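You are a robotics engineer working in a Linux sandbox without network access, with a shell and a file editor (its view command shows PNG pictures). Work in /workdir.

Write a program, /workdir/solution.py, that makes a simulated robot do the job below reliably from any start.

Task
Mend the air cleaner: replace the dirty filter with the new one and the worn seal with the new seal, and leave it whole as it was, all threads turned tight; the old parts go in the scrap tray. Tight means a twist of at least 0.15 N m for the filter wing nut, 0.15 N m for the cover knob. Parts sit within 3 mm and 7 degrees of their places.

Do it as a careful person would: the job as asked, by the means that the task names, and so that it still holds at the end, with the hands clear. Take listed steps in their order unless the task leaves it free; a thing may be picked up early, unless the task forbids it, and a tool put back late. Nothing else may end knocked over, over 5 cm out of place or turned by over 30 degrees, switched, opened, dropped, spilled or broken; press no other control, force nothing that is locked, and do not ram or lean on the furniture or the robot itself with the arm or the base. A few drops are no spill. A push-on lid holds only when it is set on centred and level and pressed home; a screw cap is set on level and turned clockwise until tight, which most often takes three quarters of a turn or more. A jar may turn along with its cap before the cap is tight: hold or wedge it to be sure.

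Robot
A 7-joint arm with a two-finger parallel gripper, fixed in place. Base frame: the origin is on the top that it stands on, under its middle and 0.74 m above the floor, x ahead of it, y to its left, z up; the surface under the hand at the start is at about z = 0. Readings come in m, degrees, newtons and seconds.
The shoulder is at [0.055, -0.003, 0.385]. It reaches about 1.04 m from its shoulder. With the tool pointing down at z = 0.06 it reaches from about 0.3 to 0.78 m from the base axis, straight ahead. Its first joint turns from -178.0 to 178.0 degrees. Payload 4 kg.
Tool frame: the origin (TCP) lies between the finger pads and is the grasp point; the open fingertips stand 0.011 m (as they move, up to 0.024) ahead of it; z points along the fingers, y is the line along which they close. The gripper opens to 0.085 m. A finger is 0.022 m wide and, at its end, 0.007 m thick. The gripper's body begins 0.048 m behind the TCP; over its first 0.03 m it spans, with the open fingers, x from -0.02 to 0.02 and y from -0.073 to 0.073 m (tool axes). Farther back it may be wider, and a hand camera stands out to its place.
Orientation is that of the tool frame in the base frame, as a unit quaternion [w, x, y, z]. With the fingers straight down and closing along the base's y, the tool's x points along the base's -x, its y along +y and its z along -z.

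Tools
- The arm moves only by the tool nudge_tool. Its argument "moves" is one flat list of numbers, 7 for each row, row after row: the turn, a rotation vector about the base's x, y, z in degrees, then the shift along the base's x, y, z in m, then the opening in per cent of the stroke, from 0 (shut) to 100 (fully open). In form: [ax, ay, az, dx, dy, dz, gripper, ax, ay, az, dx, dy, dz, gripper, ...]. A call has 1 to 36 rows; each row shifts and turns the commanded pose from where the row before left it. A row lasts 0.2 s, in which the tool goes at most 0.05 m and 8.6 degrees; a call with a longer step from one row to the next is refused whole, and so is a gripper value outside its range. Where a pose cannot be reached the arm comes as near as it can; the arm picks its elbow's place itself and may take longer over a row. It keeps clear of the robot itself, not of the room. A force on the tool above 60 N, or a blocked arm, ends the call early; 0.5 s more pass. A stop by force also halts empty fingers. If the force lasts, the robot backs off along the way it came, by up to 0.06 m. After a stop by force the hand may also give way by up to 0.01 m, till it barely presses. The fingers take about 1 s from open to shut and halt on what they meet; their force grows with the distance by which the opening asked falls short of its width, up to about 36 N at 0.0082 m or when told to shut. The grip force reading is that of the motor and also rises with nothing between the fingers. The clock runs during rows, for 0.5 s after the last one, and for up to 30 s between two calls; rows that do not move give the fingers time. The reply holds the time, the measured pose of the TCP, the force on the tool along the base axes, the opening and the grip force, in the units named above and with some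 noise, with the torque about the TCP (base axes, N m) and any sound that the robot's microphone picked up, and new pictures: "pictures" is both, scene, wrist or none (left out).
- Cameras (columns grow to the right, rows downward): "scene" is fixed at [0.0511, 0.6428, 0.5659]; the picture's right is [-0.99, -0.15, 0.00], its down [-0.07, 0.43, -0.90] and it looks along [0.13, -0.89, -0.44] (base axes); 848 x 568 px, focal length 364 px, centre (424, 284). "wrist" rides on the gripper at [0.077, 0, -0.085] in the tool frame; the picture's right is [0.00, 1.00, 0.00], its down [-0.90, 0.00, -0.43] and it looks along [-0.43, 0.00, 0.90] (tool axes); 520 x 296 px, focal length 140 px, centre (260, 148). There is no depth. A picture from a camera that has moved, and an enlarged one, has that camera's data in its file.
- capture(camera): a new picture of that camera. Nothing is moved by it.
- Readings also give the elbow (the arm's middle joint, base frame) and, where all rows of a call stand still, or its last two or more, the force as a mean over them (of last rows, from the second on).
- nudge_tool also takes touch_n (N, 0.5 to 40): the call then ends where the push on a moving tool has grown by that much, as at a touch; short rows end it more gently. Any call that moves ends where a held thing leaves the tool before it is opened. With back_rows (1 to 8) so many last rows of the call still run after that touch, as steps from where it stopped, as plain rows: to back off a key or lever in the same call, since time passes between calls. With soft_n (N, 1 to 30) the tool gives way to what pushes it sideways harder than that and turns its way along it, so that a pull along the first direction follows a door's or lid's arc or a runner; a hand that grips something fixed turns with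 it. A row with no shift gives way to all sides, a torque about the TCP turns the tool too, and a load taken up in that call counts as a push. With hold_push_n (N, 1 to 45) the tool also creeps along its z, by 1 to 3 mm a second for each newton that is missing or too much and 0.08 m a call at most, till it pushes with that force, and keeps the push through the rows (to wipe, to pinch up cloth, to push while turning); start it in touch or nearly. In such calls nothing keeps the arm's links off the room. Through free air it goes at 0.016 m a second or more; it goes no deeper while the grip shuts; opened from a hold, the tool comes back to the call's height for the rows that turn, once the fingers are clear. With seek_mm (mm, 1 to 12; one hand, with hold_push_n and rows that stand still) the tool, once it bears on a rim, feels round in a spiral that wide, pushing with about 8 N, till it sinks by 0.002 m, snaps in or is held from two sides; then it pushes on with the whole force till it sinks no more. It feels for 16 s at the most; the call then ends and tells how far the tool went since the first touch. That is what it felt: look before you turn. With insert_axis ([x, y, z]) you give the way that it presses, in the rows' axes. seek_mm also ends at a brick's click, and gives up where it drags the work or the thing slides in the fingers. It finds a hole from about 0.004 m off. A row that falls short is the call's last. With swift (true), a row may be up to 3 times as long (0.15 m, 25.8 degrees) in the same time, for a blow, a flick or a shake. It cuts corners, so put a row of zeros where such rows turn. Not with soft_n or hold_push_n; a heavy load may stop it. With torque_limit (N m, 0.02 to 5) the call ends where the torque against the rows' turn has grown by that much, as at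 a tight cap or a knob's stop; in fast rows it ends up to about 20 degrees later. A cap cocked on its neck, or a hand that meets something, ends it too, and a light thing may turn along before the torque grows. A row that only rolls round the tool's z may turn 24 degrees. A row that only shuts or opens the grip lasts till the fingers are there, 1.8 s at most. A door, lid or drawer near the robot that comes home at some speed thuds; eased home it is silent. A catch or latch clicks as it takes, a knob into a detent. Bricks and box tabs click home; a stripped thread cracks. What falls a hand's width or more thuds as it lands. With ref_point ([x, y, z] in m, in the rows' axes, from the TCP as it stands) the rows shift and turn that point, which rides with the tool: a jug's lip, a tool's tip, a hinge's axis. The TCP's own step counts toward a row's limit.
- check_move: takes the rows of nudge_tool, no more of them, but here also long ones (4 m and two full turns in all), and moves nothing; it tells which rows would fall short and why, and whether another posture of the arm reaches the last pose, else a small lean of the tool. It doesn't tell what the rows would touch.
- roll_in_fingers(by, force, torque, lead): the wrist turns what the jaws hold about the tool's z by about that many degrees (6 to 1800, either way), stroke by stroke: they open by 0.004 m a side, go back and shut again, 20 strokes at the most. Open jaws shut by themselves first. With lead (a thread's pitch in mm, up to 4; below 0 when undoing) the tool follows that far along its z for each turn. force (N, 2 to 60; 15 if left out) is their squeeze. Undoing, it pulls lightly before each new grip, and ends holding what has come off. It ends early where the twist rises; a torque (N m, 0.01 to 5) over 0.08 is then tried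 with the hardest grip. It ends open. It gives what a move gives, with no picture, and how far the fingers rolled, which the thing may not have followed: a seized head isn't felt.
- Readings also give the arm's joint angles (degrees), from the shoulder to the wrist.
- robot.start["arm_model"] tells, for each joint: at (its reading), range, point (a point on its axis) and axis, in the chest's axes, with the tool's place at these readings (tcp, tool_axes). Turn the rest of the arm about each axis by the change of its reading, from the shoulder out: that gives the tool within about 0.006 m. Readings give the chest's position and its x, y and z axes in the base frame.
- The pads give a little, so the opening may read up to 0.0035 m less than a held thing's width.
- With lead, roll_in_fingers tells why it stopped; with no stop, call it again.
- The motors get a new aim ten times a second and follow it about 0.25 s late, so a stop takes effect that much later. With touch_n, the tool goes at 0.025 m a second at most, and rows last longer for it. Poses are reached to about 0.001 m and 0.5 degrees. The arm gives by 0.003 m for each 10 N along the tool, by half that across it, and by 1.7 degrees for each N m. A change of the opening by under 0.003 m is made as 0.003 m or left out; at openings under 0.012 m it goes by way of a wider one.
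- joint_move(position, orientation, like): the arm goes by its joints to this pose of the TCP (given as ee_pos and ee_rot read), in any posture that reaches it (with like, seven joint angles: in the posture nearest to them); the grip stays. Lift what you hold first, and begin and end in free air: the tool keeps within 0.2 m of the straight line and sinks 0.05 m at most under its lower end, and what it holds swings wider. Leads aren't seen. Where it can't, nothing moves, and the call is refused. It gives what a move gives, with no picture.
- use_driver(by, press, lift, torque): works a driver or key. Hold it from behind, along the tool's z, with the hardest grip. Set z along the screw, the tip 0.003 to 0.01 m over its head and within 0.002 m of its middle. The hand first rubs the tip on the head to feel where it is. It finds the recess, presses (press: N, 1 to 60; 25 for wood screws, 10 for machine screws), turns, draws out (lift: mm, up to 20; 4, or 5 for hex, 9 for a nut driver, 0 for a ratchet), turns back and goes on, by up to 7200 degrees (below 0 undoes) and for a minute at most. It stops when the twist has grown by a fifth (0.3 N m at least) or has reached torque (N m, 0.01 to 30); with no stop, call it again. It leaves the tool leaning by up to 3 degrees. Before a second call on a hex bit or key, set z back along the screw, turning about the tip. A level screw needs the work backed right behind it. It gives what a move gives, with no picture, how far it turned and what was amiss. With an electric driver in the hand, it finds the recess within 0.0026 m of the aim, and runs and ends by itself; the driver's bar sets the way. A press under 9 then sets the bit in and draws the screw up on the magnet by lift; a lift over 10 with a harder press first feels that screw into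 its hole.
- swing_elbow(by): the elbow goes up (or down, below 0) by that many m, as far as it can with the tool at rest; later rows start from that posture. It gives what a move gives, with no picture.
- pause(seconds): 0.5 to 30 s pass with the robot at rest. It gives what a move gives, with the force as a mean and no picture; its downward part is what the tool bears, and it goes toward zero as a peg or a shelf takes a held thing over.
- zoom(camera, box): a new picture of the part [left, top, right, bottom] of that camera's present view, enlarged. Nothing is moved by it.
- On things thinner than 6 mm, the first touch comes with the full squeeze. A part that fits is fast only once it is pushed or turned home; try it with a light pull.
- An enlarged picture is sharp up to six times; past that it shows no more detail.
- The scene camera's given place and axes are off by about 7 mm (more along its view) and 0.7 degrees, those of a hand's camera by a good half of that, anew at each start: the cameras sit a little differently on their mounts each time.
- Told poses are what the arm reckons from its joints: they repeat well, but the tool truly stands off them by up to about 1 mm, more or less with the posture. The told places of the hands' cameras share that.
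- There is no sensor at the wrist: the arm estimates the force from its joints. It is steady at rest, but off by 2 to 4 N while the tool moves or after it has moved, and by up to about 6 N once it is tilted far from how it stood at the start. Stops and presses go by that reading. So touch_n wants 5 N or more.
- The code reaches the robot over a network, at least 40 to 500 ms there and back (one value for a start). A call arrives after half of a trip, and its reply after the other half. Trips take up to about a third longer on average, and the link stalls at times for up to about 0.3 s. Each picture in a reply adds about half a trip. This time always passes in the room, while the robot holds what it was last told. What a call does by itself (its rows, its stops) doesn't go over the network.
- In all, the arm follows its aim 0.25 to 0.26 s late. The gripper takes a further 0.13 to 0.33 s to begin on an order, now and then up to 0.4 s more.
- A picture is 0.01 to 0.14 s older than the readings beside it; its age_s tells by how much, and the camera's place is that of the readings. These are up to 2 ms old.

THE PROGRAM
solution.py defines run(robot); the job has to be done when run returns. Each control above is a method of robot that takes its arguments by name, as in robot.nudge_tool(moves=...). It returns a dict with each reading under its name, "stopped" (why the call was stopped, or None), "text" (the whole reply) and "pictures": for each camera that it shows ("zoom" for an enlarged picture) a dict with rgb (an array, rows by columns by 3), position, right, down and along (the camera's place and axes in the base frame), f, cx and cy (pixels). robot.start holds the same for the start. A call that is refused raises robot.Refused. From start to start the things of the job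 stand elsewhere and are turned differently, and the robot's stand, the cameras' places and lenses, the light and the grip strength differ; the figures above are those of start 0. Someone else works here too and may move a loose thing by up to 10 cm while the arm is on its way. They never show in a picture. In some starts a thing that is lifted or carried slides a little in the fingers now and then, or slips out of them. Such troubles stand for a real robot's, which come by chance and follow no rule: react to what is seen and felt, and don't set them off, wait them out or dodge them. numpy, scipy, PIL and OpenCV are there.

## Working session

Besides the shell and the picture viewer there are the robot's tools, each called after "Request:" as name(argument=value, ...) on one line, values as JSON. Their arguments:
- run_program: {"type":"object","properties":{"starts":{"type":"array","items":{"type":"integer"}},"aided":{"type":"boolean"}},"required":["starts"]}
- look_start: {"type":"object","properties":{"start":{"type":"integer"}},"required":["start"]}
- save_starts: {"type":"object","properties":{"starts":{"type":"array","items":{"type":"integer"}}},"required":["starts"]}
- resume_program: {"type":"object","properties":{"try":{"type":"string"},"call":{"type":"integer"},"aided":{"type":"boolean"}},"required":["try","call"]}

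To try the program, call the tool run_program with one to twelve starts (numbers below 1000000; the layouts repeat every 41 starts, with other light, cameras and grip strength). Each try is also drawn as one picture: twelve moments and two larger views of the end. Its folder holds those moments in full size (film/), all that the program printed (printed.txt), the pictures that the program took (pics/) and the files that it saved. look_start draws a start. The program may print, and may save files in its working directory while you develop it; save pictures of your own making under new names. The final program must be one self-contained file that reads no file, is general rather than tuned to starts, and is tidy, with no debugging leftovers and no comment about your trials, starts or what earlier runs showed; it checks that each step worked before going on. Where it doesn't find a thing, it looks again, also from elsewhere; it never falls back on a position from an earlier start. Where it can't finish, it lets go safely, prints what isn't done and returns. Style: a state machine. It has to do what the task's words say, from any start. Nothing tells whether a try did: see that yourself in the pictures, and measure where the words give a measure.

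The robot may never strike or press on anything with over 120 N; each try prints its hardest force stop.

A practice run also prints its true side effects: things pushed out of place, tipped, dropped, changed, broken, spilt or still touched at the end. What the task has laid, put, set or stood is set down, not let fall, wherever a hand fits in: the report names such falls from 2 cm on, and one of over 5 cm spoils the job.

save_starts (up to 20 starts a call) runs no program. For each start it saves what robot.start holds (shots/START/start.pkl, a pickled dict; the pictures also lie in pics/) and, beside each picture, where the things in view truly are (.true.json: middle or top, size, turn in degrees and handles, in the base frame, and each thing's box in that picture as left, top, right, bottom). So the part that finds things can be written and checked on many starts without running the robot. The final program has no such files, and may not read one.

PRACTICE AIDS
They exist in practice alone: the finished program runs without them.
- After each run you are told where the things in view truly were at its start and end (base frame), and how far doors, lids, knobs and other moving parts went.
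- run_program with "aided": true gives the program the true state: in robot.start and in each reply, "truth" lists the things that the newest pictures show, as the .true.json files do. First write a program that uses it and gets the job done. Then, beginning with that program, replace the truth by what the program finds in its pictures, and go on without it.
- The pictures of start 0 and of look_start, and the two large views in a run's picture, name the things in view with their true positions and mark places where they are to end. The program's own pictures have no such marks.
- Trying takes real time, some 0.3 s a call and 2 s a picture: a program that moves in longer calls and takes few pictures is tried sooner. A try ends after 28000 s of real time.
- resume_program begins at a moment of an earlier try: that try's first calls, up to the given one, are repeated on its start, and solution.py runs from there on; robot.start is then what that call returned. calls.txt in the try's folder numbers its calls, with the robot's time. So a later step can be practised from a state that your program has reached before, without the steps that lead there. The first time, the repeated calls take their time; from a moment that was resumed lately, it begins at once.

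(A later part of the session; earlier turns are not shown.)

```bash
cd /workdir; sed -n 420,582p src/f_job.py; ./build.sh dev
```

```text
    def close_on(self, grip, anyhow=False):
        arm, part = self.arm, self.part
        arm.grip(part.squeeze)
        if part is NEW_SEAL:
            arm.rest()
        if not arm.clasps or not (anyhow or abs(arm.width - part.grip_width) < 0.009):
            raise Setback(f"the fingers missed the {part.name}")
        self.grip, self.held_width = grip, arm.width

    def open_hand(self, spare=0.02):
        self.arm.grip(self.part.grip_width + spare + (0.01 if self.part is NUT else 0))
        self.grip = None

    def raised(self, height=PASSING_HEIGHT):
        """The tool pose straight above the present one at which nothing reaches below this height."""
        aim = self.arm.aim
        return aim.moved(UP * max(0, height + self.lowest(aim) - aim.p[2]))

    def rise(self, height=PASSING_HEIGHT):
        """Go straight up as far as can be, and then out of a posture that leaves the joints no room."""
        with contextlib.suppress(Setback):
            self.arm.go(self.raised(height), CARRY)
        if self.arm.cramped:
            self.arm.reset_posture()

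    def lifts_clear(self):
        """Lift what the hand holds, if that is not fast.  True if it came."""
        arm, bench = self.arm, self.bench
        if self.grip is None or not arm.clasps or self.part in bench.stack:
            return False
        return (self.holding() or apart(arm.pose.p, bench.stud) > 0.04) and not arm.feel(self.raised(), 0.005, 8)

    def stroke_middle(self):
        """The heading about which the hand has most room for half turns on the stud."""
        part, stud = self.part, self.bench.stud
        points, solids = hand_points(0.05), self.bench.solids((PAN,))

        def cost(turn):
            hands = [Pose(at_height(stud, part.seat), rot_z(bearing(stud) + turn + swing)) @ grip_on(part, 0)
                     for swing in range(-90, 91, 30)]
            return max(self.bench.awkwardness(hand, points, solids) for hand in hands) + (turn / 100) ** 2

        return bearing(stud) + min(range(-60, 61, 15), key=cost)

    def take_thread(self, middle):
        """Grip the nut or the knob on the stud, at a heading within the strokes' range."""
        part, grip = self.part, grip_on(self.part, 0)
        self.open_hand()
        pose = self.sight_fitted()
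        yaw = middle if part is NUT else middle + (68 if self.goal is Goal.STUD else -68)
        hand = Pose(at_height(self.bench.stud, part.seat), rot_z(yaw + wrap(pose.yaw - yaw, part.period))) @ grip
        self.travel(Pose(at_height(hand.p, PASSING_HEIGHT + 0.025), hand.R))
        self.reach_down(hand, 0.025)
        self.close_on(grip)

    def wind(self, angle, level, pace=15, pull=0.0, **guard):
        """Roll the hand about the stud and follow the thread, from the part's underside at `level` on.

        A gripped part draws the hand towards the stud's true axis, which the next stroke then uses.
        """
        arm, bench, grip = self.arm, self.bench, self.grip or grip_on(self.part, 0)
        climb = self.part.lead * angle / 360 if self.grip else 0
        poses = [Pose(at_height(bench.stud, level + share * climb), rot_z(arm.aim.yaw + share * angle)) @ grip
                 for share in np.linspace(0, 1, math.ceil(abs(angle) / pace) + 1)]
        if pull:
            poses += [poses[-1].moved(UP * pull * share) for share in (0.4, 0.8, 1)]
        stopped = arm.follow(poses, **guard)
        if self.grip and not stopped:
            bench.stud = bench.stud + 0.4 * at_height(arm.pose.p - arm.aim.p, 0)
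        return stopped

    def comes_free(self, angle, level, pace=15):
        """Make a stroke, then pull lightly.  True if the thread does not hold the part."""
        before = self.arm.pose.p[2]
        self.wind(angle, level, pace, pull=0.003 + max(0, self.underside()[2] - level))
        return self.arm.pose.p[2] > before + self.part.lead * angle / 360 + 0.0018

    def snug(self):
        """Turn on bit by bit until the twist stands."""
        relaxed = self.arm.twist
        for _ in range(4):
            self.wind(-6, self.underside()[2], 3)
            if self.arm.twist - relaxed > TIGHT + 0.1:
                break

    def let_go(self):
        """Open the hand.  Returns the twist that it bore, told by the reading and by how it springs back."""
        arm = self.arm
        twist, yaw = arm.twist, arm.pose.yaw
        self.open_hand()
        return (twist - arm.twist + wrap(yaw - arm.pose.yaw) / GIVE) / 2

    def rescue_grasps(self, without, anyhow=False):
        """Open the hand for the part as it lies; returns the (cost, tool pose) options that have room.

        They are square to the part and let the wrist turn it upright, or a quarter turn towards that;
        `anyhow` adds all that can just get hold of it.
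        """
        part, pose = self.part, self.bench.loose[self.part]
        floor = max(0.0, pose.apply(np.vstack(whole(part).pieces))[:, 2].min())
        middle, width, offsets = pose.apply(waist(part)), part.grip_width, [(0, 0, 0)]
        yaws = (self.square_to(pose) if part is NUT else
                azimuth(pose.R[:, 2]) + np.array([0, 180]) if 25 < pose.tilt < 155 else None)
        mouth_up = pose.tilt > 120 and part in (COVER, NEW_FILTER)
        if mouth_up:
            middle = pose.apply(UP * 0.007)
        elif part is COVER and pose.tilt > 60:
            middle = pose.apply(UP * (COVER_SHOULDER + 0.018))
        if mouth_up and part is COVER:
            width, offsets = COVER_WALL, [(0, side * (part.radius - COVER_WALL / 2), 0) for side in (1, -1)]
        elif anyhow:
            yaws, offsets = None, [(ahead, 0, 0) for ahead in (0, -0.006)]
        if part is NUT and anyhow:
            width = 2 * part.radius
        self.arm.grip(width + (0.012 if anyhow else 0.022))
        reach = round(middle[2] - floor, 3)
        low = max(0.0015, reach - 0.014) if pose.tilt > 25 else part.grip_level
        options = []
        for lean, offset in itertools.product((LEANS[0], -20, 0, 15, 30, 45, LEANS[1]), offsets):
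            grip = pinch(width, low, reach + 0.008, lean).moved(offset)
            for cost, hand in self.grasps(grip, [at_height(middle, floor)], without, yaws):
                wanted = righting_lean(pose.inverse() @ hand)
                left = abs(wanted - np.clip(wanted, *LEANS)) - (100 if mouth_up else max(10, pose.tilt - 80))
                cost += min(6, (max(0, left) / 12) ** 2) + (lean / 60) ** 2 + abs(offset[0]) * 200
                options.append((cost, hand))
        return [option for option in options if option[0] < Bench.BLOCKED]

    def plan_tipping(self, pose):
        """The tool poses through which the shut fingers push the lying nut on to its foot."""
        solids = self.bench.solids((NUT,))
        if any(solid.beside(pose.p) < 0.045 for solid in solids):
            raise Setback("there is no room to tip the wing nut up")
        across = np.cross(pose.R[:, 0], UP)
        yaw = azimuth(across if across @ pose.R[:, 2] > 0 else -across)
        # A nut that rests on its wings first rolls back on to its side.
        rim = at_height(pose.p, 0) - rot_z(yaw)[:, 0] * 0.0002 * max(0, pose.tilt - 90)
        path = [rim + rot_z(yaw) @ (ahead + PAD_HALF_WIDTH, 0, z + fingertip(0)) for ahead, z in TIPPING_PATH]
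        options = [(max(self.bench.awkwardness(Pose(point, tool_axes(heading)), hand_points(0), solids)
                        for point in path) + (wrap(heading - bearing(rim)) / 150) ** 2,
                    Pose(path[0], tool_axes(heading))) for heading in (yaw, yaw + 180)]
        axes = self.easiest(options).R
        return [Pose(point, axes) for point in path]

    def retaking(self, hand):
        """How awkward it is to take the part from the side of its top, once this tool pose has laid it down."""
        top = azimuth((hand @ self.grip.inverse()).R[:, 2])
        points, solids = hand_points(STROKE), self.bench.solids((self.part,))
        return min(10, *(self.bench.awkwardness(Pose(hand.p, axes), points, solids)
                         for axes in (tool_axes(top, LEANS[0]), tool_axes(top + 180, 45))))

    def clear_way(self):
        """Put in steps that move aside the part which keeps the hand from the one wanted, and bring it back."""
        part, bench = self.part, self.bench
        for other in [*bench.loose, *bench.stack[-1:]]:
            if other is not part and self.rescue_grasps((part, other), anyhow=True):
                home = (Goal.STUD if other in bench.stack and self.goal is Goal.STUD else
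                        Goal.TRAY if other in (DIRTY_FILTER, WORN_SEAL) and bench.lies_in_tray(other) else None)
                self.steps[:0] = [(other, Goal.ASIDE)] + ([(part, Goal.ASIDE), (other, home)] if home else [])
                return State.RESCUE if other in bench.loose else State.CHOOSE
        raise Setback(f"there is no room to take the {part.name}")

    # -- The states ---------------------------------------------------------------------------

2235 solution.py
```

Request:
run_program(starts=[406,408], aided=true)

```text
start 406: the program ran to its end; ended at 1255 s after 615 calls; force stops 0; side effects: none; picture: runs/079_start406/film.png
truly, at the start (base frame, m): air cleaner base middle [0.402, -0.27, 0.069], turned 3.0 degrees; new seal middle [0.666, -0.476, 0.005], turned -13.0 degrees; new filter middle [0.707, -0.354, 0.024], turned -78.0 degrees; air cleaner cover middle [0.402, -0.27, 0.079], turned 3.0 degrees; cover knob middle [0.402, -0.27, 0.139], turned 3.0 degrees; scrap tray top [0.29, -0.05, 0.004], turned -45.0 degrees
truly, at the end (base frame, m): air cleaner base middle [0.403, -0.27, 0.069], turned 2.0 degrees; air cleaner cover middle [0.402, -0.269, 0.079], turned 1.0 degrees; cover knob middle [0.403, -0.27, 0.139], turned 143.0 degrees; dirty filter middle [0.321, -0.08, 0.028], turned 10.0 degrees; worn seal middle [0.252, -0.012, 0.009], turned -7.0 degrees; scrap tray top [0.29, -0.049, 0.004], turned -45.0 degrees; scrap tray middle [0.29, -0.049, 0.015], turned -45.0 degrees
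t651 #322 fit new seal - the fingers have lost their hold
The air cleaner is mended.

start 408: the program ran to its end; ended at 1218 s after 568 calls; force stops 0; side effects: none; picture: runs/079_start408/film.png
truly, at the start (base frame, m): air cleaner base middle [0.513, -0.196, 0.069], turned -85.0 degrees; new seal middle [0.646, -0.291, 0.005], turned 168.0 degrees; new filter middle [0.42, -0.423, 0.024], turned -81.0 degrees; air cleaner cover middle [0.513, -0.196, 0.079], turned -85.0 degrees; cover knob middle [0.513, -0.196, 0.139], turned -85.0 degrees; scrap tray top [0.325, -0.014, 0.004], turned -45.0 degrees; air cleaner leaflet middle [0.722, -0.012, 0.133], turned -31.0 degrees; scrap tray middle [0.325, -0.014, 0.015], turned -45.0 degrees
truly, at the end (base frame, m): air cleaner base middle [0.513, -0.196, 0.069], turned -86.0 degrees; air cleaner cover middle [0.513, -0.196, 0.079], turned -86.0 degrees; cover knob middle [0.513, -0.196, 0.139], turned 65.0 degrees; dirty filter middle [0.372, -0.031, 0.028], turned -53.0 degrees; worn seal middle [0.306, 0.006, 0.009], turned -106.0 degrees; scrap tray top [0.325, -0.014, 0.004], turned -45.0 degrees; scrap tray middle [0.325, -0.014, 0.015], turned -45.0 degrees; air cleaner leaflet middle [0.722, -0.012, 0.133], turned -31.0 degrees
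The air cleaner is mended.
```

```bash
cd /workdir; grep -n "^KNOB" -A8 src/b_parts.py; grep -n "^NUT" -A8 src/b_parts.py; sed -n 1,222p src/e_arm.py; cat > solution.py <<'E'
def run(robot):
    s = robot.start
    print({k: s[k] for k in ("time", "ee_pos", "ee_rot", "force", "torque", "width", "finger_force", "stopped", "joint angles")})
    print([ (t["name"], t.get("centre"), t.get("tilt"), t.get("yaw")) for t in robot.capture(camera="wrist").get("truth", []) if "cover" in t["name"] or "base" in t["name"]])
    r = robot.pause(seconds=1)
    print({k: r[k] for k in ("ee_pos", "ee_rot", "force", "torque", "width")})
    robot.capture(camera="scene")
E
```

```text
82:KNOB = Part("knob", 0.016, 0.023,
83-            (lathe((0.010, 0), (0.010, 0.0105)), lathe((0.0146, 0.0105), (0.0146, 0.022), (0.0137, 0.023)),
84-             *knob_ribs()), (),
85-            (), ((-0.20, 0.30), (-0.20, 0.35)), (0.0, 0.013, 0.020), seat=0.128,
86-            grip_width=0.030, grip_level=0.008, lead=0.001, free_run=0.0065, period=45,
87-            tilts=(67, 90, 180), mouth=(0.0018, 0.0075), evidence=0.46, dark=True)
88-PAN = Part("base", 0.053, 0.040, (), ((0.050, 0.030, 1), (0.051, 0.040, -1)),
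89-           (0.33, 0.33, 0.33), ((-0.20, 0.35), (-0.20, 0.40)), (0.025, 0.058, 0.030))
90-
72:NUT = Part("wing nut", 0.020, 0.017,
73-           (lathe((0.0095, 0), (0.0095, 0.0078), (0.0083, 0.009)), *nut_wings()), (),
74-           (-1, 2, -1), ((-0.05, 0.55), (0.2, 3.0)), (0.005, 0.010, 0.008), seat=0.088,
75-           grip_width=0.019, grip_level=0.0017, lead=0.00125, free_run=0.007, period=180,
76-           tilts=(90, 131, 180), shiny=True)
77-COVER = Part("cover", 0.0495, 0.098,
78-             (lathe((0.0497, 0.002), (0.046, 0.080), (0.042, 0.084)),
79-              lathe((0.020, 0.084), (0.020, 0.097), (0.019, 0.098))), ((0.004, 0.098, -1),),
80-             (1, -0.7, -0.3), ((0.45, 2.5), (-0.3, 0.55)), (0.026, 0.042, 0.07), seat=0.030,


# ---------------------------------------------------------------------------------------------
# Moving
# ---------------------------------------------------------------------------------------------

FAST, CARRY, GENTLE, SLOW, CREEP = 0.04, 0.02, 0.01, 0.003, 0.001    # metres a row
SURVEY_HEIGHT = 0.42    # well over all that stands on the bench
SLIP = 0.005            # the fingers close by more than this only if their load has gone or swung round


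def turn_between(a, b):
    return Rotation.from_matrix(b.R @ a.R.T).as_rotvec(degrees=True)


def between(start, end, share):
    turn = Rotation.from_rotvec(share * turn_between(start, end), degrees=True).as_matrix()
    return Pose(start.p + share * (end.p - start.p), turn @ start.R)


def swing(start, end, roll):
    """Poses from one tool pose to another, by which the wrist goes round the shoulder and unwinds `roll`.

    The hand changes its heading only while it hangs straight down, which keeps the wrist from flipping.
    """
    def coordinates(pose, roll):
        wrist = pose.p - WRIST_TO_TCP * pose.R[:, 2]
        angle = bearing(wrist)
        return np.array([angle, apart(wrist, SHOULDER), pose.p[2],
                         roll + wrap(pose.yaw - angle - roll), lean_of(pose)])

    def pose_at(angle, radius, z, turn, lean):
        axes = tool_axes(angle + turn, lean)
        return Pose(at_height(polar(angle, radius, 0) + WRIST_TO_TCP * axes[:, 2], z), axes)

    first, last = coordinates(start, roll), coordinates(end, 0)
    knots = [first, last]
    if abs(first[3] - last[3]) > 10:
        knots[1:1] = [np.r_[(2 * near + far)[:3] / 3, near[3], 0]
                      for near, far in ((first, last), (last, first)) if abs(near[4]) > 10]
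    poses = [start]
    for a, b in zip(knots, knots[1:]):
        count = 1 + int(max(abs(b - a) / (2.5, 0.025, 0.05, 10, 5)))
        poses += [pose_at(*values) for values in np.linspace(a, b, count + 1)[1:]]
    return poses


class Arm:
    """The robot's controls.  Rows add to the commanded pose, so that is tracked as `aim`."""

    def __init__(self, robot):
        self.robot, self.reading = robot, robot.start
        self.aim, self.opening = self.pose, STROKE
        self.lens = robot.start["pictures"]["wrist"]
        self.seat, self.gains = self.pose.inverse() @ told_camera(self.lens), np.ones(3)

    @property
    def pose(self):
        w, *xyz = self.reading["ee_rot"]
        return Pose(np.array(self.reading["ee_pos"]), Rotation.from_quat([*xyz, w]).as_matrix())

    @property
    def width(self):
        return self.reading["width"]

    @property
    def clasps(self):
        """True if something keeps the fingers from the opening asked."""
        return self.width > 0.0015 and (self.width > self.opening + 0.001 or self.reading["finger_force"] > 2.5)

    @property
    def load(self):
        return -self.reading["force"][2]

    @property
    def twist(self):
        return self.reading["torque"][2]

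    @property
    def roll(self):
        return self.reading["joint angles"][4] + self.reading["joint angles"][6]

    @property
    def wrist_reversed(self):
        return self.reading["joint angles"][5] < 0

    @property
    def cramped(self):
        elbow, forearm, wrist, hand = self.reading["joint angles"][3:]
        return not (8 < elbow < 143 and 0 <= wrist < 110 and max(abs(forearm), abs(hand)) < 168)

    def rows(self, poses):
        """Rows through these poses, rounded so that the robot takes them as they are, and their end."""
        values, end = [], self.aim
        for pose in poses:
            turn, shift = turn_between(end, pose).round(1), (pose.p - end.p).round(4)
            values += [*turn.tolist(), *shift.tolist(), 100 * self.opening / STROKE]
            end = Pose(end.p + shift, Rotation.from_rotvec(turn, degrees=True).as_matrix() @ end.R)
        return values, end

    def follow(self, poses, **guard):
        """One row to each pose.  True if the guard (a touch or a torque) ended the move.

        The move goes on after a row that fell short, after a soft thing's give that the robot took for a loss,
        and, with the elbow lower, after the mast on the robot's stand was in the elbow's way.
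        """
        width = self.width
        for _ in range(5):
            moves, end = self.rows(poses)
            self.reading = self.robot.nudge_tool(moves=moves, **guard)
            stopped = self.reading["stopped"] or next((key for key in self.reading if "out of reach" in key), None)
            self.aim = self.pose if stopped else end
            if not stopped:
                return False
            if "left the tool" in stopped or self.width < width - SLIP:
                self.rest()
                if not self.clasps or self.width < width - SLIP:
                    raise Setback("the fingers have lost their hold")
            elif guard and "asked" in stopped:
                return True
            elif "robot's body" in stopped:
                self.reading = self.robot.swing_elbow(by=-0.04)
            elif "out of reach" not in stopped:
                break
            poses = poses[np.argmin([200 * np.linalg.norm(pose.p - self.aim.p)
                                     + np.linalg.norm(turn_between(pose, self.aim)) for pose in poses]):]
        raise Setback(stopped)

    def glide(self, knots, pace, **guard):
        """Go through these poses with a soft start and end.  True if the guard ended the move."""
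        knots = [self.aim, *knots]
        marks = np.cumsum([0] + [max(np.linalg.norm(b.p - a.p) / pace,
                                     np.linalg.norm(turn_between(a, b)) / min(7.5, 300 * pace))
                                 for a, b in zip(knots, knots[1:])])
        if marks[-1] * pace < 0.0003:
            return False
        calls = math.ceil(marks[-1] / 34)
        count = math.ceil(marks[-1] / calls) + 2
        steps = np.minimum(3, np.minimum(np.arange(count), np.arange(count)[::-1]) + 1)
        for call in range(calls):
            shares = (call + np.cumsum(steps) / steps.sum()) / calls
            poses = [between(knots[int(place)], knots[math.ceil(place)], place % 1)
                     for place in np.interp(shares, marks / marks[-1], range(len(knots)))]
            if self.follow(poses, **guard):
                return True
        return False

    def go(self, target, pace, **guard):
        return self.glide([target], pace, **guard)

    def rest(self):
        """Give the fingers time to come to rest."""
        self.reading = self.robot.pause(seconds=1)

    def settle(self, target, pace=GENTLE):
        """Go to a pose in free air and take out what the readings show to be left."""
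        self.go(target, pace)
        error = max(np.linalg.norm(self.pose.p - target.p) * 1000, np.linalg.norm(turn_between(self.pose, target)))
        if error > 5:
            raise Setback("something is in the hand's way")
        if error > 0.7:
            self.aim = between(self.aim, self.pose, 1 if error > 1.5 else 0.5)
            self.go(target, GENTLE)

    def feel(self, target, pace, force=6):
        """Go straight towards a pose.  True if something stopped the tool twice at the same place."""
        stop = None
        while self.go(target, pace if stop is None else min(pace, 0.002), touch_n=force):
            if stop is not None and np.linalg.norm(self.pose.p - stop) < 0.0012:
                return True
            stop = self.pose.p
        return False

    def let_up(self, target):
        """End a push with the fingertips, which the robot may report as a thing leaving the tool."""
        with contextlib.suppress(Setback):
            self.go(target, SLOW)
        self.go(target, SLOW)

    def seek(self):
        """Feel round for a hole, pressing down."""
        self.reading = self.robot.nudge_tool(moves=self.rows([self.aim] * 3)[0], hold_push_n=8, seek_mm=3,
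                                             insert_axis=[0, 0, -1])
        self.aim = self.pose

    def grip(self, opening):
        """Open or shut the fingers; asked again if the call ends early."""
        self.opening = min(opening, STROKE)
        try:
            self.follow([self.aim])
        except Setback:
            self.follow([self.aim])

    def raise_elbow(self):
        if abs(self.reading["joint angles"][2]) > 35:
            self.reading = self.robot.swing_elbow(by=0.3)
            if np.linalg.norm(self.pose.p - self.aim.p) > 0.003:
                self.follow([self.aim] * 3)

    def reset_posture(self):
        """Go high and turn the joints to the posture that leaves the hand most room to roll."""
        angle = float(np.clip(bearing(self.aim.p), -70, 70))
        with contextlib.suppress(Setback):
            self.go(Pose(polar(angle, 0.45, SURVEY_HEIGHT), tool_axes(self.aim.yaw, 10)), FAST)
        self.raise_elbow()
        x, y, z, w = Rotation.from_matrix(tool_axes(angle, 20)).as_quat().tolist()
        with contextlib.suppress(self.robot.Refused):
            self.reading = self.robot.joint_move(position=self.aim.p.tolist(), orientation=[w, x, y, z],
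                                                 like=[angle, 10, 0, 95, 0, 55, 0])
            self.aim = self.pose

    def can_follow(self, poses):
        return "would fall short" not in self.robot.check_move(moves=self.rows(poses)[0])

    def view(self, picture):
        return View(picture, self.pose, self.seat, self.width, self.gains)

    def look(self):
        return self.view(self.robot.capture(camera="wrist")["pictures"]["wrist"])

    def look_from_scene(self):
        return View(self.robot.capture(camera="scene")["pictures"]["scene"])
```

Request:
resume_program(try="078_start406", call=539, aided=true)

```text
start 406: the program ran to its end; ended at 1140 s after 3 calls; force stops 0; side effects: ac knob is still touched; picture: runs/080_start406/film.png
truly, at the start (base frame, m): air cleaner base middle [0.402, -0.27, 0.069], turned 3.0 degrees; new seal middle [0.666, -0.476, 0.005], turned -13.0 degrees; new filter middle [0.707, -0.354, 0.024], turned -78.0 degrees; air cleaner cover middle [0.402, -0.27, 0.079], turned 3.0 degrees; cover knob middle [0.402, -0.27, 0.139], turned 3.0 degrees; scrap tray top [0.29, -0.05, 0.004], turned -45.0 degrees
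truly, at the end (base frame, m): air cleaner base middle [0.403, -0.271, 0.069], turned 3.0 degrees; air cleaner cover middle [0.404, -0.271, 0.079], turned -2.0 degrees; cover knob middle [0.403, -0.271, 0.141], turned -21.0 degrees; dirty filter middle [0.321, -0.08, 0.028], turned 9.0 degrees; worn seal middle [0.271, -0.031, 0.009], turned 4.0 degrees; scrap tray top [0.29, -0.049, 0.004], turned -45.0 degrees; scrap tray middle [0.29, -0.049, 0.015], turned -45.0 degrees; air cleaner leaflet middle [0.707, -0.034, 0.133], turned -55.0 degrees
{'time': 1137.5, 'ee_pos': [0.4029, -0.2708, 0.1591], 'ee_rot': [0.0, -0.438, 0.899, -0.001], 'force': [-2.2, 1.1, 0.7], 'torque': [0.08, 0.03, 0.54], 'width': 0.0292, 'finger_force': 37.9, 'stopped': None, 'joint angles': [-23.4, 37.8, 22.0, 107.8, -21.4, 38.4, -69.9]}
[('air cleaner base', [0.403, -0.271, 0.069], 0, 3.0), ('air cleaner cover', [0.404, -0.271, 0.079], 0, -2.0), ('cover knob', [0.403, -0.271, 0.141], 0, -21.0)]
{'ee_pos': [0.4029, -0.2708, 0.1591], 'ee_rot': [-0.001, -0.435, 0.9, 0.0], 'force': [-1.4, -0.4, 0.9], 'torque': [0.32, 0.15, 0.37], 'width': 0.0292}
```

```bash
cd /workdir; md5sum dev/final_v10.py; cat > solution.py <<'E'
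import numpy as np
from scipy.spatial.transform import Rotation
def show(tag, r):
    w, *xyz = r["ee_rot"]; R = Rotation.from_quat([*xyz, w]).as_matrix()
    print(tag, r["time"], r["ee_pos"], "yaw %.1f" % np.degrees(np.arctan2(R[1, 0], R[0, 0])), "F", r["force"], "T", r["torque"], r["width"], r["finger_force"], r["stopped"])
def truth(robot):
    print("   ", [(t["name"][-5:], t.get("centre"), t.get("yaw")) for t in robot.capture(camera="wrist").get("truth", []) if "cover" in t["name"]])
def run(robot):
    show("start", robot.start); print(robot.start["text"][:700]); truth(robot)
    op = 100 * 0.05 / 0.085
    for k in range(5):
        show("open", robot.nudge_tool(moves=[0, 0, 0, 0, 0, 0, op]))
        show("back", robot.nudge_tool(moves=[0, 0, 15, 0, 0, 0.0005 / 12, op] * 12))
        show("shut", robot.nudge_tool(moves=[0, 0, 0, 0, 0, 0, 0]))
        r = robot.nudge_tool(moves=[0, 0, -7.5, 0, 0, -0.0005 / 24, 0] * 24, torque_limit=0.28); show("wind", r); truth(robot)
        if r["stopped"]: break
E
```

```text
374da0fb14ea2998b07758ab3dd604a7  dev/final_v10.py
```

Request:
resume_program(try="078_start406", call=539, aided=true)

```text
start 406: the program ran to its end; ended at 1183 s after 21 calls; force stops 0; side effects: ac knob is still touched; picture: runs/081_start406/film.png
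truly, at the start (base frame, m): air cleaner base middle [0.402, -0.27, 0.069], turned 3.0 degrees; new seal middle [0.666, -0.476, 0.005], turned -13.0 degrees; new filter middle [0.707, -0.354, 0.024], turned -78.0 degrees; air cleaner cover middle [0.402, -0.27, 0.079], turned 3.0 degrees; cover knob middle [0.402, -0.27, 0.139], turned 3.0 degrees; scrap tray top [0.29, -0.05, 0.004], turned -45.0 degrees
truly, at the end (base frame, m): air cleaner base middle [0.404, -0.271, 0.069], turned 3.0 degrees; air cleaner cover middle [0.404, -0.272, 0.079], turned -2.0 degrees; cover knob middle [0.404, -0.271, 0.139], turned 155.0 degrees; dirty filter middle [0.321, -0.08, 0.028], turned 9.0 degrees; worn seal middle [0.271, -0.031, 0.009], turned 4.0 degrees; scrap tray top [0.29, -0.049, 0.004], turned -45.0 degrees; scrap tray middle [0.29, -0.049, 0.015], turned -45.0 degrees; air cleaner leaflet middle [0.707, -0.034, 0.133], turned -55.0 degrees
8, 0.03, 0.54]
width: 0.0292
finger_force: 37.9
joint angles: [-23.4, 37.8, 22.0, 107.8, -21.4, 38.4, -69.9]
elbow: [0.2959, -0.1081, 0.7161]
joints allow a turn about the tool's z of: [140.0, -320.0]
chest position: [0.0001, 0.0001, 0.3846]
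chest axes: [[1.0, 0.0, 0.0], [0.0, 1.0, 0.0], [0.0, 0.0, 1.0]]
    [('cover', [0.404, -0.271, 0.079], -2.0), (' knob', [0.403, -0.271, 0.141], -21.0)]
open 1139.4 [0.4043, -0.2714, 0.16] yaw -128.6 F [0.4, 0.0, 0.4] T [-0.05, 0.05, 0.26] 0.0504 0.1 None
back 1142.5 [0.4042, -0.2709, 0.1595] yaw 51.8 F [1.1, -0.5, 0.8] T [0.0, 0.04, 0.21] 0.0504 0.1 None
shut 1144.1 [0.4032, -0.2702, 0.1594] yaw 51.6 F [-1.4, 1.0, 1.7] T [0.19, 0.03, 0.29] 0.0292 37.6 None
wind 1149.6 [0.4028, -0.2711, 0.159] yaw -128.2 F [-4.1, 0.2, 0.4] T [-0.06, -0.18, 0.35] 0.0292 38.3 None
    [('cover', [0.404, -0.271, 0.079], -2.0), (' knob', [0.403, -0.271, 0.14], 159.0)]
open 1151.7 [0.4028, -0.271, 0.159] yaw -128.3 F [0.2, -0.6, 0.8] T [0.02, 0.06, 0.2] 0.0504 0.1 None
back 1154.8 [0.4043, -0.271, 0.1602] yaw 52.2 F [1.0, -0.3, -0.5] T [0.11, 0.03, 0.17] 0.0504 0.1 None
shut 1156.3 [0.4034, -0.2702, 0.16] yaw 52.0 F [-1.3, 0.3, 0.7] T [0.19, 0.18, 0.3] 0.0292 38.2 None
wind 1161.8 [0.4028, -0.2713, 0.1597] yaw -128.4 F [-2.0, 0.0, 0.0] T [-0.1, 0.06, 0.28] 0.0292 38.1 None
    [('cover', [0.404, -0.271, 0.079], -2.0), (' knob', [0.404, -0.271, 0.14], -21.0)]
open 1164.1 [0.4029, -0.2713, 0.1597] yaw -128.6 F [1.8, -0.5, -0.4] T [0.18, 0.23, 0.28] 0.0504 0.1 None
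back 1167.3 [0.4033, -0.2717, 0.1598] yaw 52.0 F [0.4, -1.4, 0.7] T [0.18, 0.06, 0.33] 0.0504 0.2 None
shut 1169.0 [0.4031, -0.271, 0.1602] yaw 51.8 F [-1.3, 0.5, 2.6] T [0.19, 0.1, 0.32] 0.0292 38.2 None
wind 1174.9 [0.4032, -0.271, 0.1597] yaw -128.0 F [-1.2, 1.1, -0.2] T [-0.11, -0.1, 0.32] 0.0292 38.2 None
    [('cover', [0.404, -0.272, 0.079], -2.0), (' knob', [0.404, -0.271, 0.139], 159.0)]
open 1176.5 [0.4039, -0.2717, 0.1592] yaw -128.0 F [1.3, -0.5, -0.3] T [0.13, 0.1, 0.26] 0.0504 0.1 None
back 1179.6 [0.4037, -0.2714, 0.1601] yaw 52.1 F [0.3, -2.0, 0.8] T [0.39, 0.14, 0.21] 0.0504 0.1 None
shut 1181.4 [0.4037, -0.2705, 0.1598] yaw 51.7 F [-1.9, 1.1, 0.4] T [-0.03, 0.04, 0.29] 0.0292 37.8 None
wind 1182.5 [0.4038, -0.2705, 0.1597] yaw 47.9 F [0.2, -1.3, 2.7] T [0.58, 0.44, 0.33] 0.0292 37.7 stopped in row 2: the torque grew by the amount asked; the commanded pose is now the measured one
    [('cover', [0.404, -0.272, 0.079], -2.0), (' knob', [0.404, -0.271, 0.139], 155.0)]
```

```bash
cd /workdir; cat > solution.py <<'E'
import numpy as np
from scipy.spatial.transform import Rotation
def yaw(r):
    w, *xyz = r["ee_rot"]; R = Rotation.from_quat([*xyz, w]).as_matrix()
    return np.degrees(np.arctan2(R[1, 0], R[0, 0]))
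F = open("probe.txt", "w")
def P(*a): print(*a, file=F, flush=True)
def truth(robot):
    return [(t["name"][-4:], t.get("yaw")) for t in robot.capture(camera="wrist").get("truth", []) if "cover" in t["name"] or "base" in t["name"]]
def rest(robot, tag, r):
    rs = [robot.pause(seconds=s) for s in (0.5, 0.5, 0.5, 2, 2)]
    P(tag, "yaw %.1f" % yaw(r), "T", r["torque"][2], "| pauses", [q["torque"][2] for q in rs], ["%.1f" % yaw(q) for q in rs[::2]], r["width"], (r["stopped"] or "")[:30], truth(robot))
    return rs[-1]
def run(robot):
    op = 100 * 0.05 / 0.085
    P(rest(robot, "start", robot.start)["text"])
    for k in range(3):
        rest(robot, "open", robot.nudge_tool(moves=[0, 0, 0, 0, 0, 0, op]))
        robot.nudge_tool(moves=[0, 0, 15, 0, 0, 0.0005 / 12, op] * (12 if k < 2 else 12))
        rest(robot, "shut", robot.nudge_tool(moves=[0, 0, 0, 0, 0, 0, 0]))
        rest(robot, "wind", robot.nudge_tool(moves=[0, 0, -7.5, 0, 0, -0.0005 / 24, 0] * (24 if k < 2 else 20)))
    robot.nudge_tool(moves=[0, 0, 0, 0, 0, 0, op]); robot.nudge_tool(moves=[0, 0, 15, 0, 0, 0, op] * 9); robot.nudge_tool(moves=[0, 0, 0, 0, 0, 0, 0])
    for k in range(20):
        r = rest(robot, "step", robot.nudge_tool(moves=[0, 0, -4, 0, 0, 0, 0] * 2))
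        if r["torque"][2] > 1.3: break
    rest(robot, "open", robot.nudge_tool(moves=[0, 0, 0, 0, 0, 0, op]))
E
```

```text
(no output)
```

Request:
resume_program(try="078_start406", call=539, aided=true)

```text
start 406: the program ran to its end; ended at 1496 s after 222 calls; force stops 0; side effects: none; picture: runs/082_start406/film.png
truly, at the start (base frame, m): air cleaner base middle [0.402, -0.27, 0.069], turned 3.0 degrees; new seal middle [0.666, -0.476, 0.005], turned -13.0 degrees; new filter middle [0.707, -0.354, 0.024], turned -78.0 degrees; air cleaner cover middle [0.402, -0.27, 0.079], turned 3.0 degrees; cover knob middle [0.402, -0.27, 0.139], turned 3.0 degrees; scrap tray top [0.29, -0.05, 0.004], turned -45.0 degrees
truly, at the end (base frame, m): air cleaner base middle [0.404, -0.272, 0.069], turned -34.0 degrees; air cleaner cover middle [0.404, -0.273, 0.079], turned -39.0 degrees; cover knob middle [0.404, -0.272, 0.139], turned 84.0 degrees; dirty filter middle [0.321, -0.08, 0.028], turned 9.0 degrees; worn seal middle [0.271, -0.031, 0.009], turned 4.0 degrees; scrap tray top [0.29, -0.049, 0.004], turned -45.0 degrees; scrap tray middle [0.29, -0.049, 0.015], turned -45.0 degrees; air cleaner leaflet middle [0.707, -0.034, 0.133], turned -55.0 degrees
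```

```bash
cd /workdir; cat runs/082_start406/probe.txt | cut -c1-220
```

```text
start yaw -128.0 T 0.54 | pauses [0.38, 0.38, 0.38, 0.37, 0.38] ['-128.6', '-128.6', '-128.4'] 0.0292  [('base', 3.0), ('over', -2.0), ('knob', -21.0)]
time: 1146.6
ee_pos: [0.4029, -0.2708, 0.1591]
ee_rot: [-0.001, -0.435, 0.9, 0.0]
force: [-1.2, -0.3, 0.8]
mean force: [-1.2, -0.4, 0.73]
torque: [0.3, 0.17, 0.38]
width: 0.0292
finger_force: 37.9
joint angles: [-23.3, 37.8, 22.1, 107.8, -21.5, 38.5, -70.2]
elbow: [0.2959, -0.1081, 0.7161]
chest position: [0.0001, 0.0001, 0.3846]
chest axes: [[1.0, 0.0, 0.0], [0.0, 1.0, 0.0], [0.0, 0.0, 1.0]]
open yaw -128.6 T 0.36 | pauses [0.35, 0.35, 0.35, 0.36, 0.35] ['-128.4', '-128.4', '-128.4'] 0.0504  [('base', 3.0), ('over', -2.0), ('knob', -21.0)]
shut yaw 52.0 T 0.25 | pauses [0.25, 0.25, 0.26, 0.28, 0.29] ['52.0', '52.0', '52.0'] 0.0292  [('base', 3.0), ('over', -2.0), ('knob', -21.0)]
wind yaw -128.4 T 0.28 | pauses [0.27, 0.27, 0.27, 0.27, 0.27] ['-128.4', '-128.4', '-128.4'] 0.0292  [('base', 3.0), ('over', -2.0), ('knob', 159.0)]
open yaw -128.2 T 0.27 | pauses [0.27, 0.26, 0.26, 0.28, 0.27] ['-128.2', '-128.2', '-128.2'] 0.0504  [('base', 3.0), ('over', -2.0), ('knob', 158.0)]
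shut yaw 51.7 T 0.18 | pauses [0.19, 0.19, 0.19, 0.2, 0.21] ['51.7', '51.7', '51.7'] 0.0292  [('base', 3.0), ('over', -2.0), ('knob', 158.0)]
wind yaw -128.2 T 0.35 | pauses [0.35, 0.36, 0.36, 0.35, 0.35] ['-128.2', '-128.2', '-128.2'] 0.0292  [('base', 3.0), ('over', -2.0), ('knob', -22.0)]
open yaw -128.2 T 0.41 | pauses [0.41, 0.42, 0.42, 0.42, 0.42] ['-128.2', '-128.2', '-128.2'] 0.0504  [('base', 3.0), ('over', -2.0), ('knob', -22.0)]
shut yaw 51.8 T 0.21 | pauses [0.21, 0.21, 0.21, 0.22, 0.23] ['52.0', '52.0', '52.0'] 0.0292  [('base', 3.0), ('over', -2.0), ('knob', -22.0)]
wind yaw -98.1 T 0.12 | pauses [0.12, 0.13, 0.13, 0.14, 0.13] ['-98.1', '-98.1', '-98.0'] 0.0288  [('base', 3.0), ('over', -2.0), ('knob', -172.0)]
step yaw 29.0 T 0.35 | pauses [0.34, 0.35, 0.34, 0.34, 0.33] ['29.0', '29.0', '28.8'] 0.03  [('base', 3.0), ('over', -2.0), ('knob', 180.0)]
step yaw 20.8 T 0.17 | pauses [0.1, 0.18, 0.17, 0.17, 0.14] ['20.8', '20.7', '20.7'] 0.03  [('base', 3.0), ('over', -2.0), ('knob', 172.0)]
step yaw 12.7 T 0.53 | pauses [0.29, 0.1, 0.02, 0.39, 0.21] ['12.6', '12.6', '12.6'] 0.03  [('base', 3.0), ('over', -2.0), ('knob', 164.0)]
step yaw 5.0 T 0.4 | pauses [0.38, 0.21, 0.18, 0.32, 0.04] ['4.9', '4.9', '4.9'] 0.03  [('base', 3.0), ('over', -2.0), ('knob', 157.0)]
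step yaw -2.9 T 0.38 | pauses [0.17, 0.56, 0.4, 0.06, 0.36] ['-3.3', '-3.3', '-3.3'] 0.03  [('base', 3.0), ('over', -2.0), ('knob', 150.0)]
step yaw -10.9 T 0.26 | pauses [0.6, 0.24, 0.52, 0.16, 0.52] ['-11.0', '-10.9', '-11.0'] 0.0296  [('base', 3.0), ('over', -2.0), ('knob', 143.0)]
step yaw -18.6 T 0.51 | pauses [0.39, 0.33, 0.38, 0.1, 0.17] ['-19.2', '-19.3', '-19.3'] 0.0296  [('base', 3.0), ('over', -2.0), ('knob', 141.0)]
step yaw -26.5 T 0.75 | pauses [0.55, 0.59, 0.38, 0.51, 0.0] ['-27.5', '-27.2', '-27.2'] 0.0288  [('base', 2.0), ('over', -2.0), ('knob', 138.0)]
step yaw -34.0 T 0.69 | pauses [0.12, 0.11, 0.19, 0.08, 0.57] ['-34.9', '-34.9', '-34.9'] 0.0288  [('base', 2.0), ('over', -3.0), ('knob', 131.0)]
step yaw -41.8 T 0.75 | pauses [0.36, 0.81, 0.42, 0.45, 0.42] ['-42.8', '-42.8', '-42.9'] 0.0292  [('base', 1.0), ('over', -3.0), ('knob', 124.0)]
step yaw -50.6 T 0.55 | pauses [0.2, 0.41, 0.56, 0.52, 0.56] ['-51.1', '-51.2', '-51.1'] 0.0292  [('base', -3.0), ('over', -8.0), ('knob', 118.0)]
step yaw -58.6 T 0.49 | pauses [0.57, 0.05, 0.66, 0.77, 0.28] ['-59.3', '-59.3', '-59.2'] 0.0296  [('base', -9.0), ('over', -14.0), ('knob', 111.0)]
step yaw -66.3 T 0.75 | pauses [0.58, 0.22, 0.04, 0.55, 0.23] ['-67.2', '-67.2', '-67.0'] 0.0296  [('base', -15.0), ('over', -20.0), ('knob', 105.0)]
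step yaw -74.0 T 0.94 | pauses [0.61, 0.39, 0.4, 0.44, 0.35] ['-75.3', '-75.3', '-75.3'] 0.0296  [('base', -19.0), ('over', -24.0), ('knob', 100.0)]
step yaw -82.1 T 0.79 | pauses [0.45, 0.52, 0.48, 0.09, 0.22] ['-82.9', '-83.1', '-83.4'] 0.03  [('base', -20.0), ('over', -25.0), ('knob', 100.0)]
step yaw -90.4 T 0.64 | pauses [0.37, 0.5, -0.18, 0.14, -0.25] ['-91.1', '-91.5', '-91.6'] 0.0296  [('base', -21.0), ('over', -25.0), ('knob', 99.0)]
step yaw -98.1 T 0.99 | pauses [0.56, 0.44, 0.25, 0.28, 0.29] ['-98.8', '-99.0', '-99.0'] 0.0292  [('base', -22.0), ('over', -27.0), ('knob', 98.0)]
step yaw -106.0 T 0.91 | pauses [0.51, 0.44, 0.36, 0.51, 0.63] ['-106.8', '-107.0', '-107.0'] 0.0292  [('base', -27.0), ('over', -31.0), ('knob', 92.0)]
step yaw -114.0 T 0.79 | pauses [0.28, 0.47, 0.53, 0.4, 0.54] ['-114.9', '-115.0', '-115.0'] 0.0296  [('base', -31.0), ('over', -36.0), ('knob', 87.0)]
step yaw -122.2 T 0.9 | pauses [0.36, 0.17, 0.31, 0.19, 0.08] ['-123.0', '-123.2', '-123.3'] 0.03  [('base', -34.0), ('over', -39.0), ('knob', 84.0)]
open yaw -123.3 T 0.17 | pauses [0.17, 0.17, 0.18, 0.18, 0.17] ['-123.3', '-123.3', '-123.3'] 0.05  [('base', -34.0), ('over', -39.0), ('knob', 84.0)]
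```

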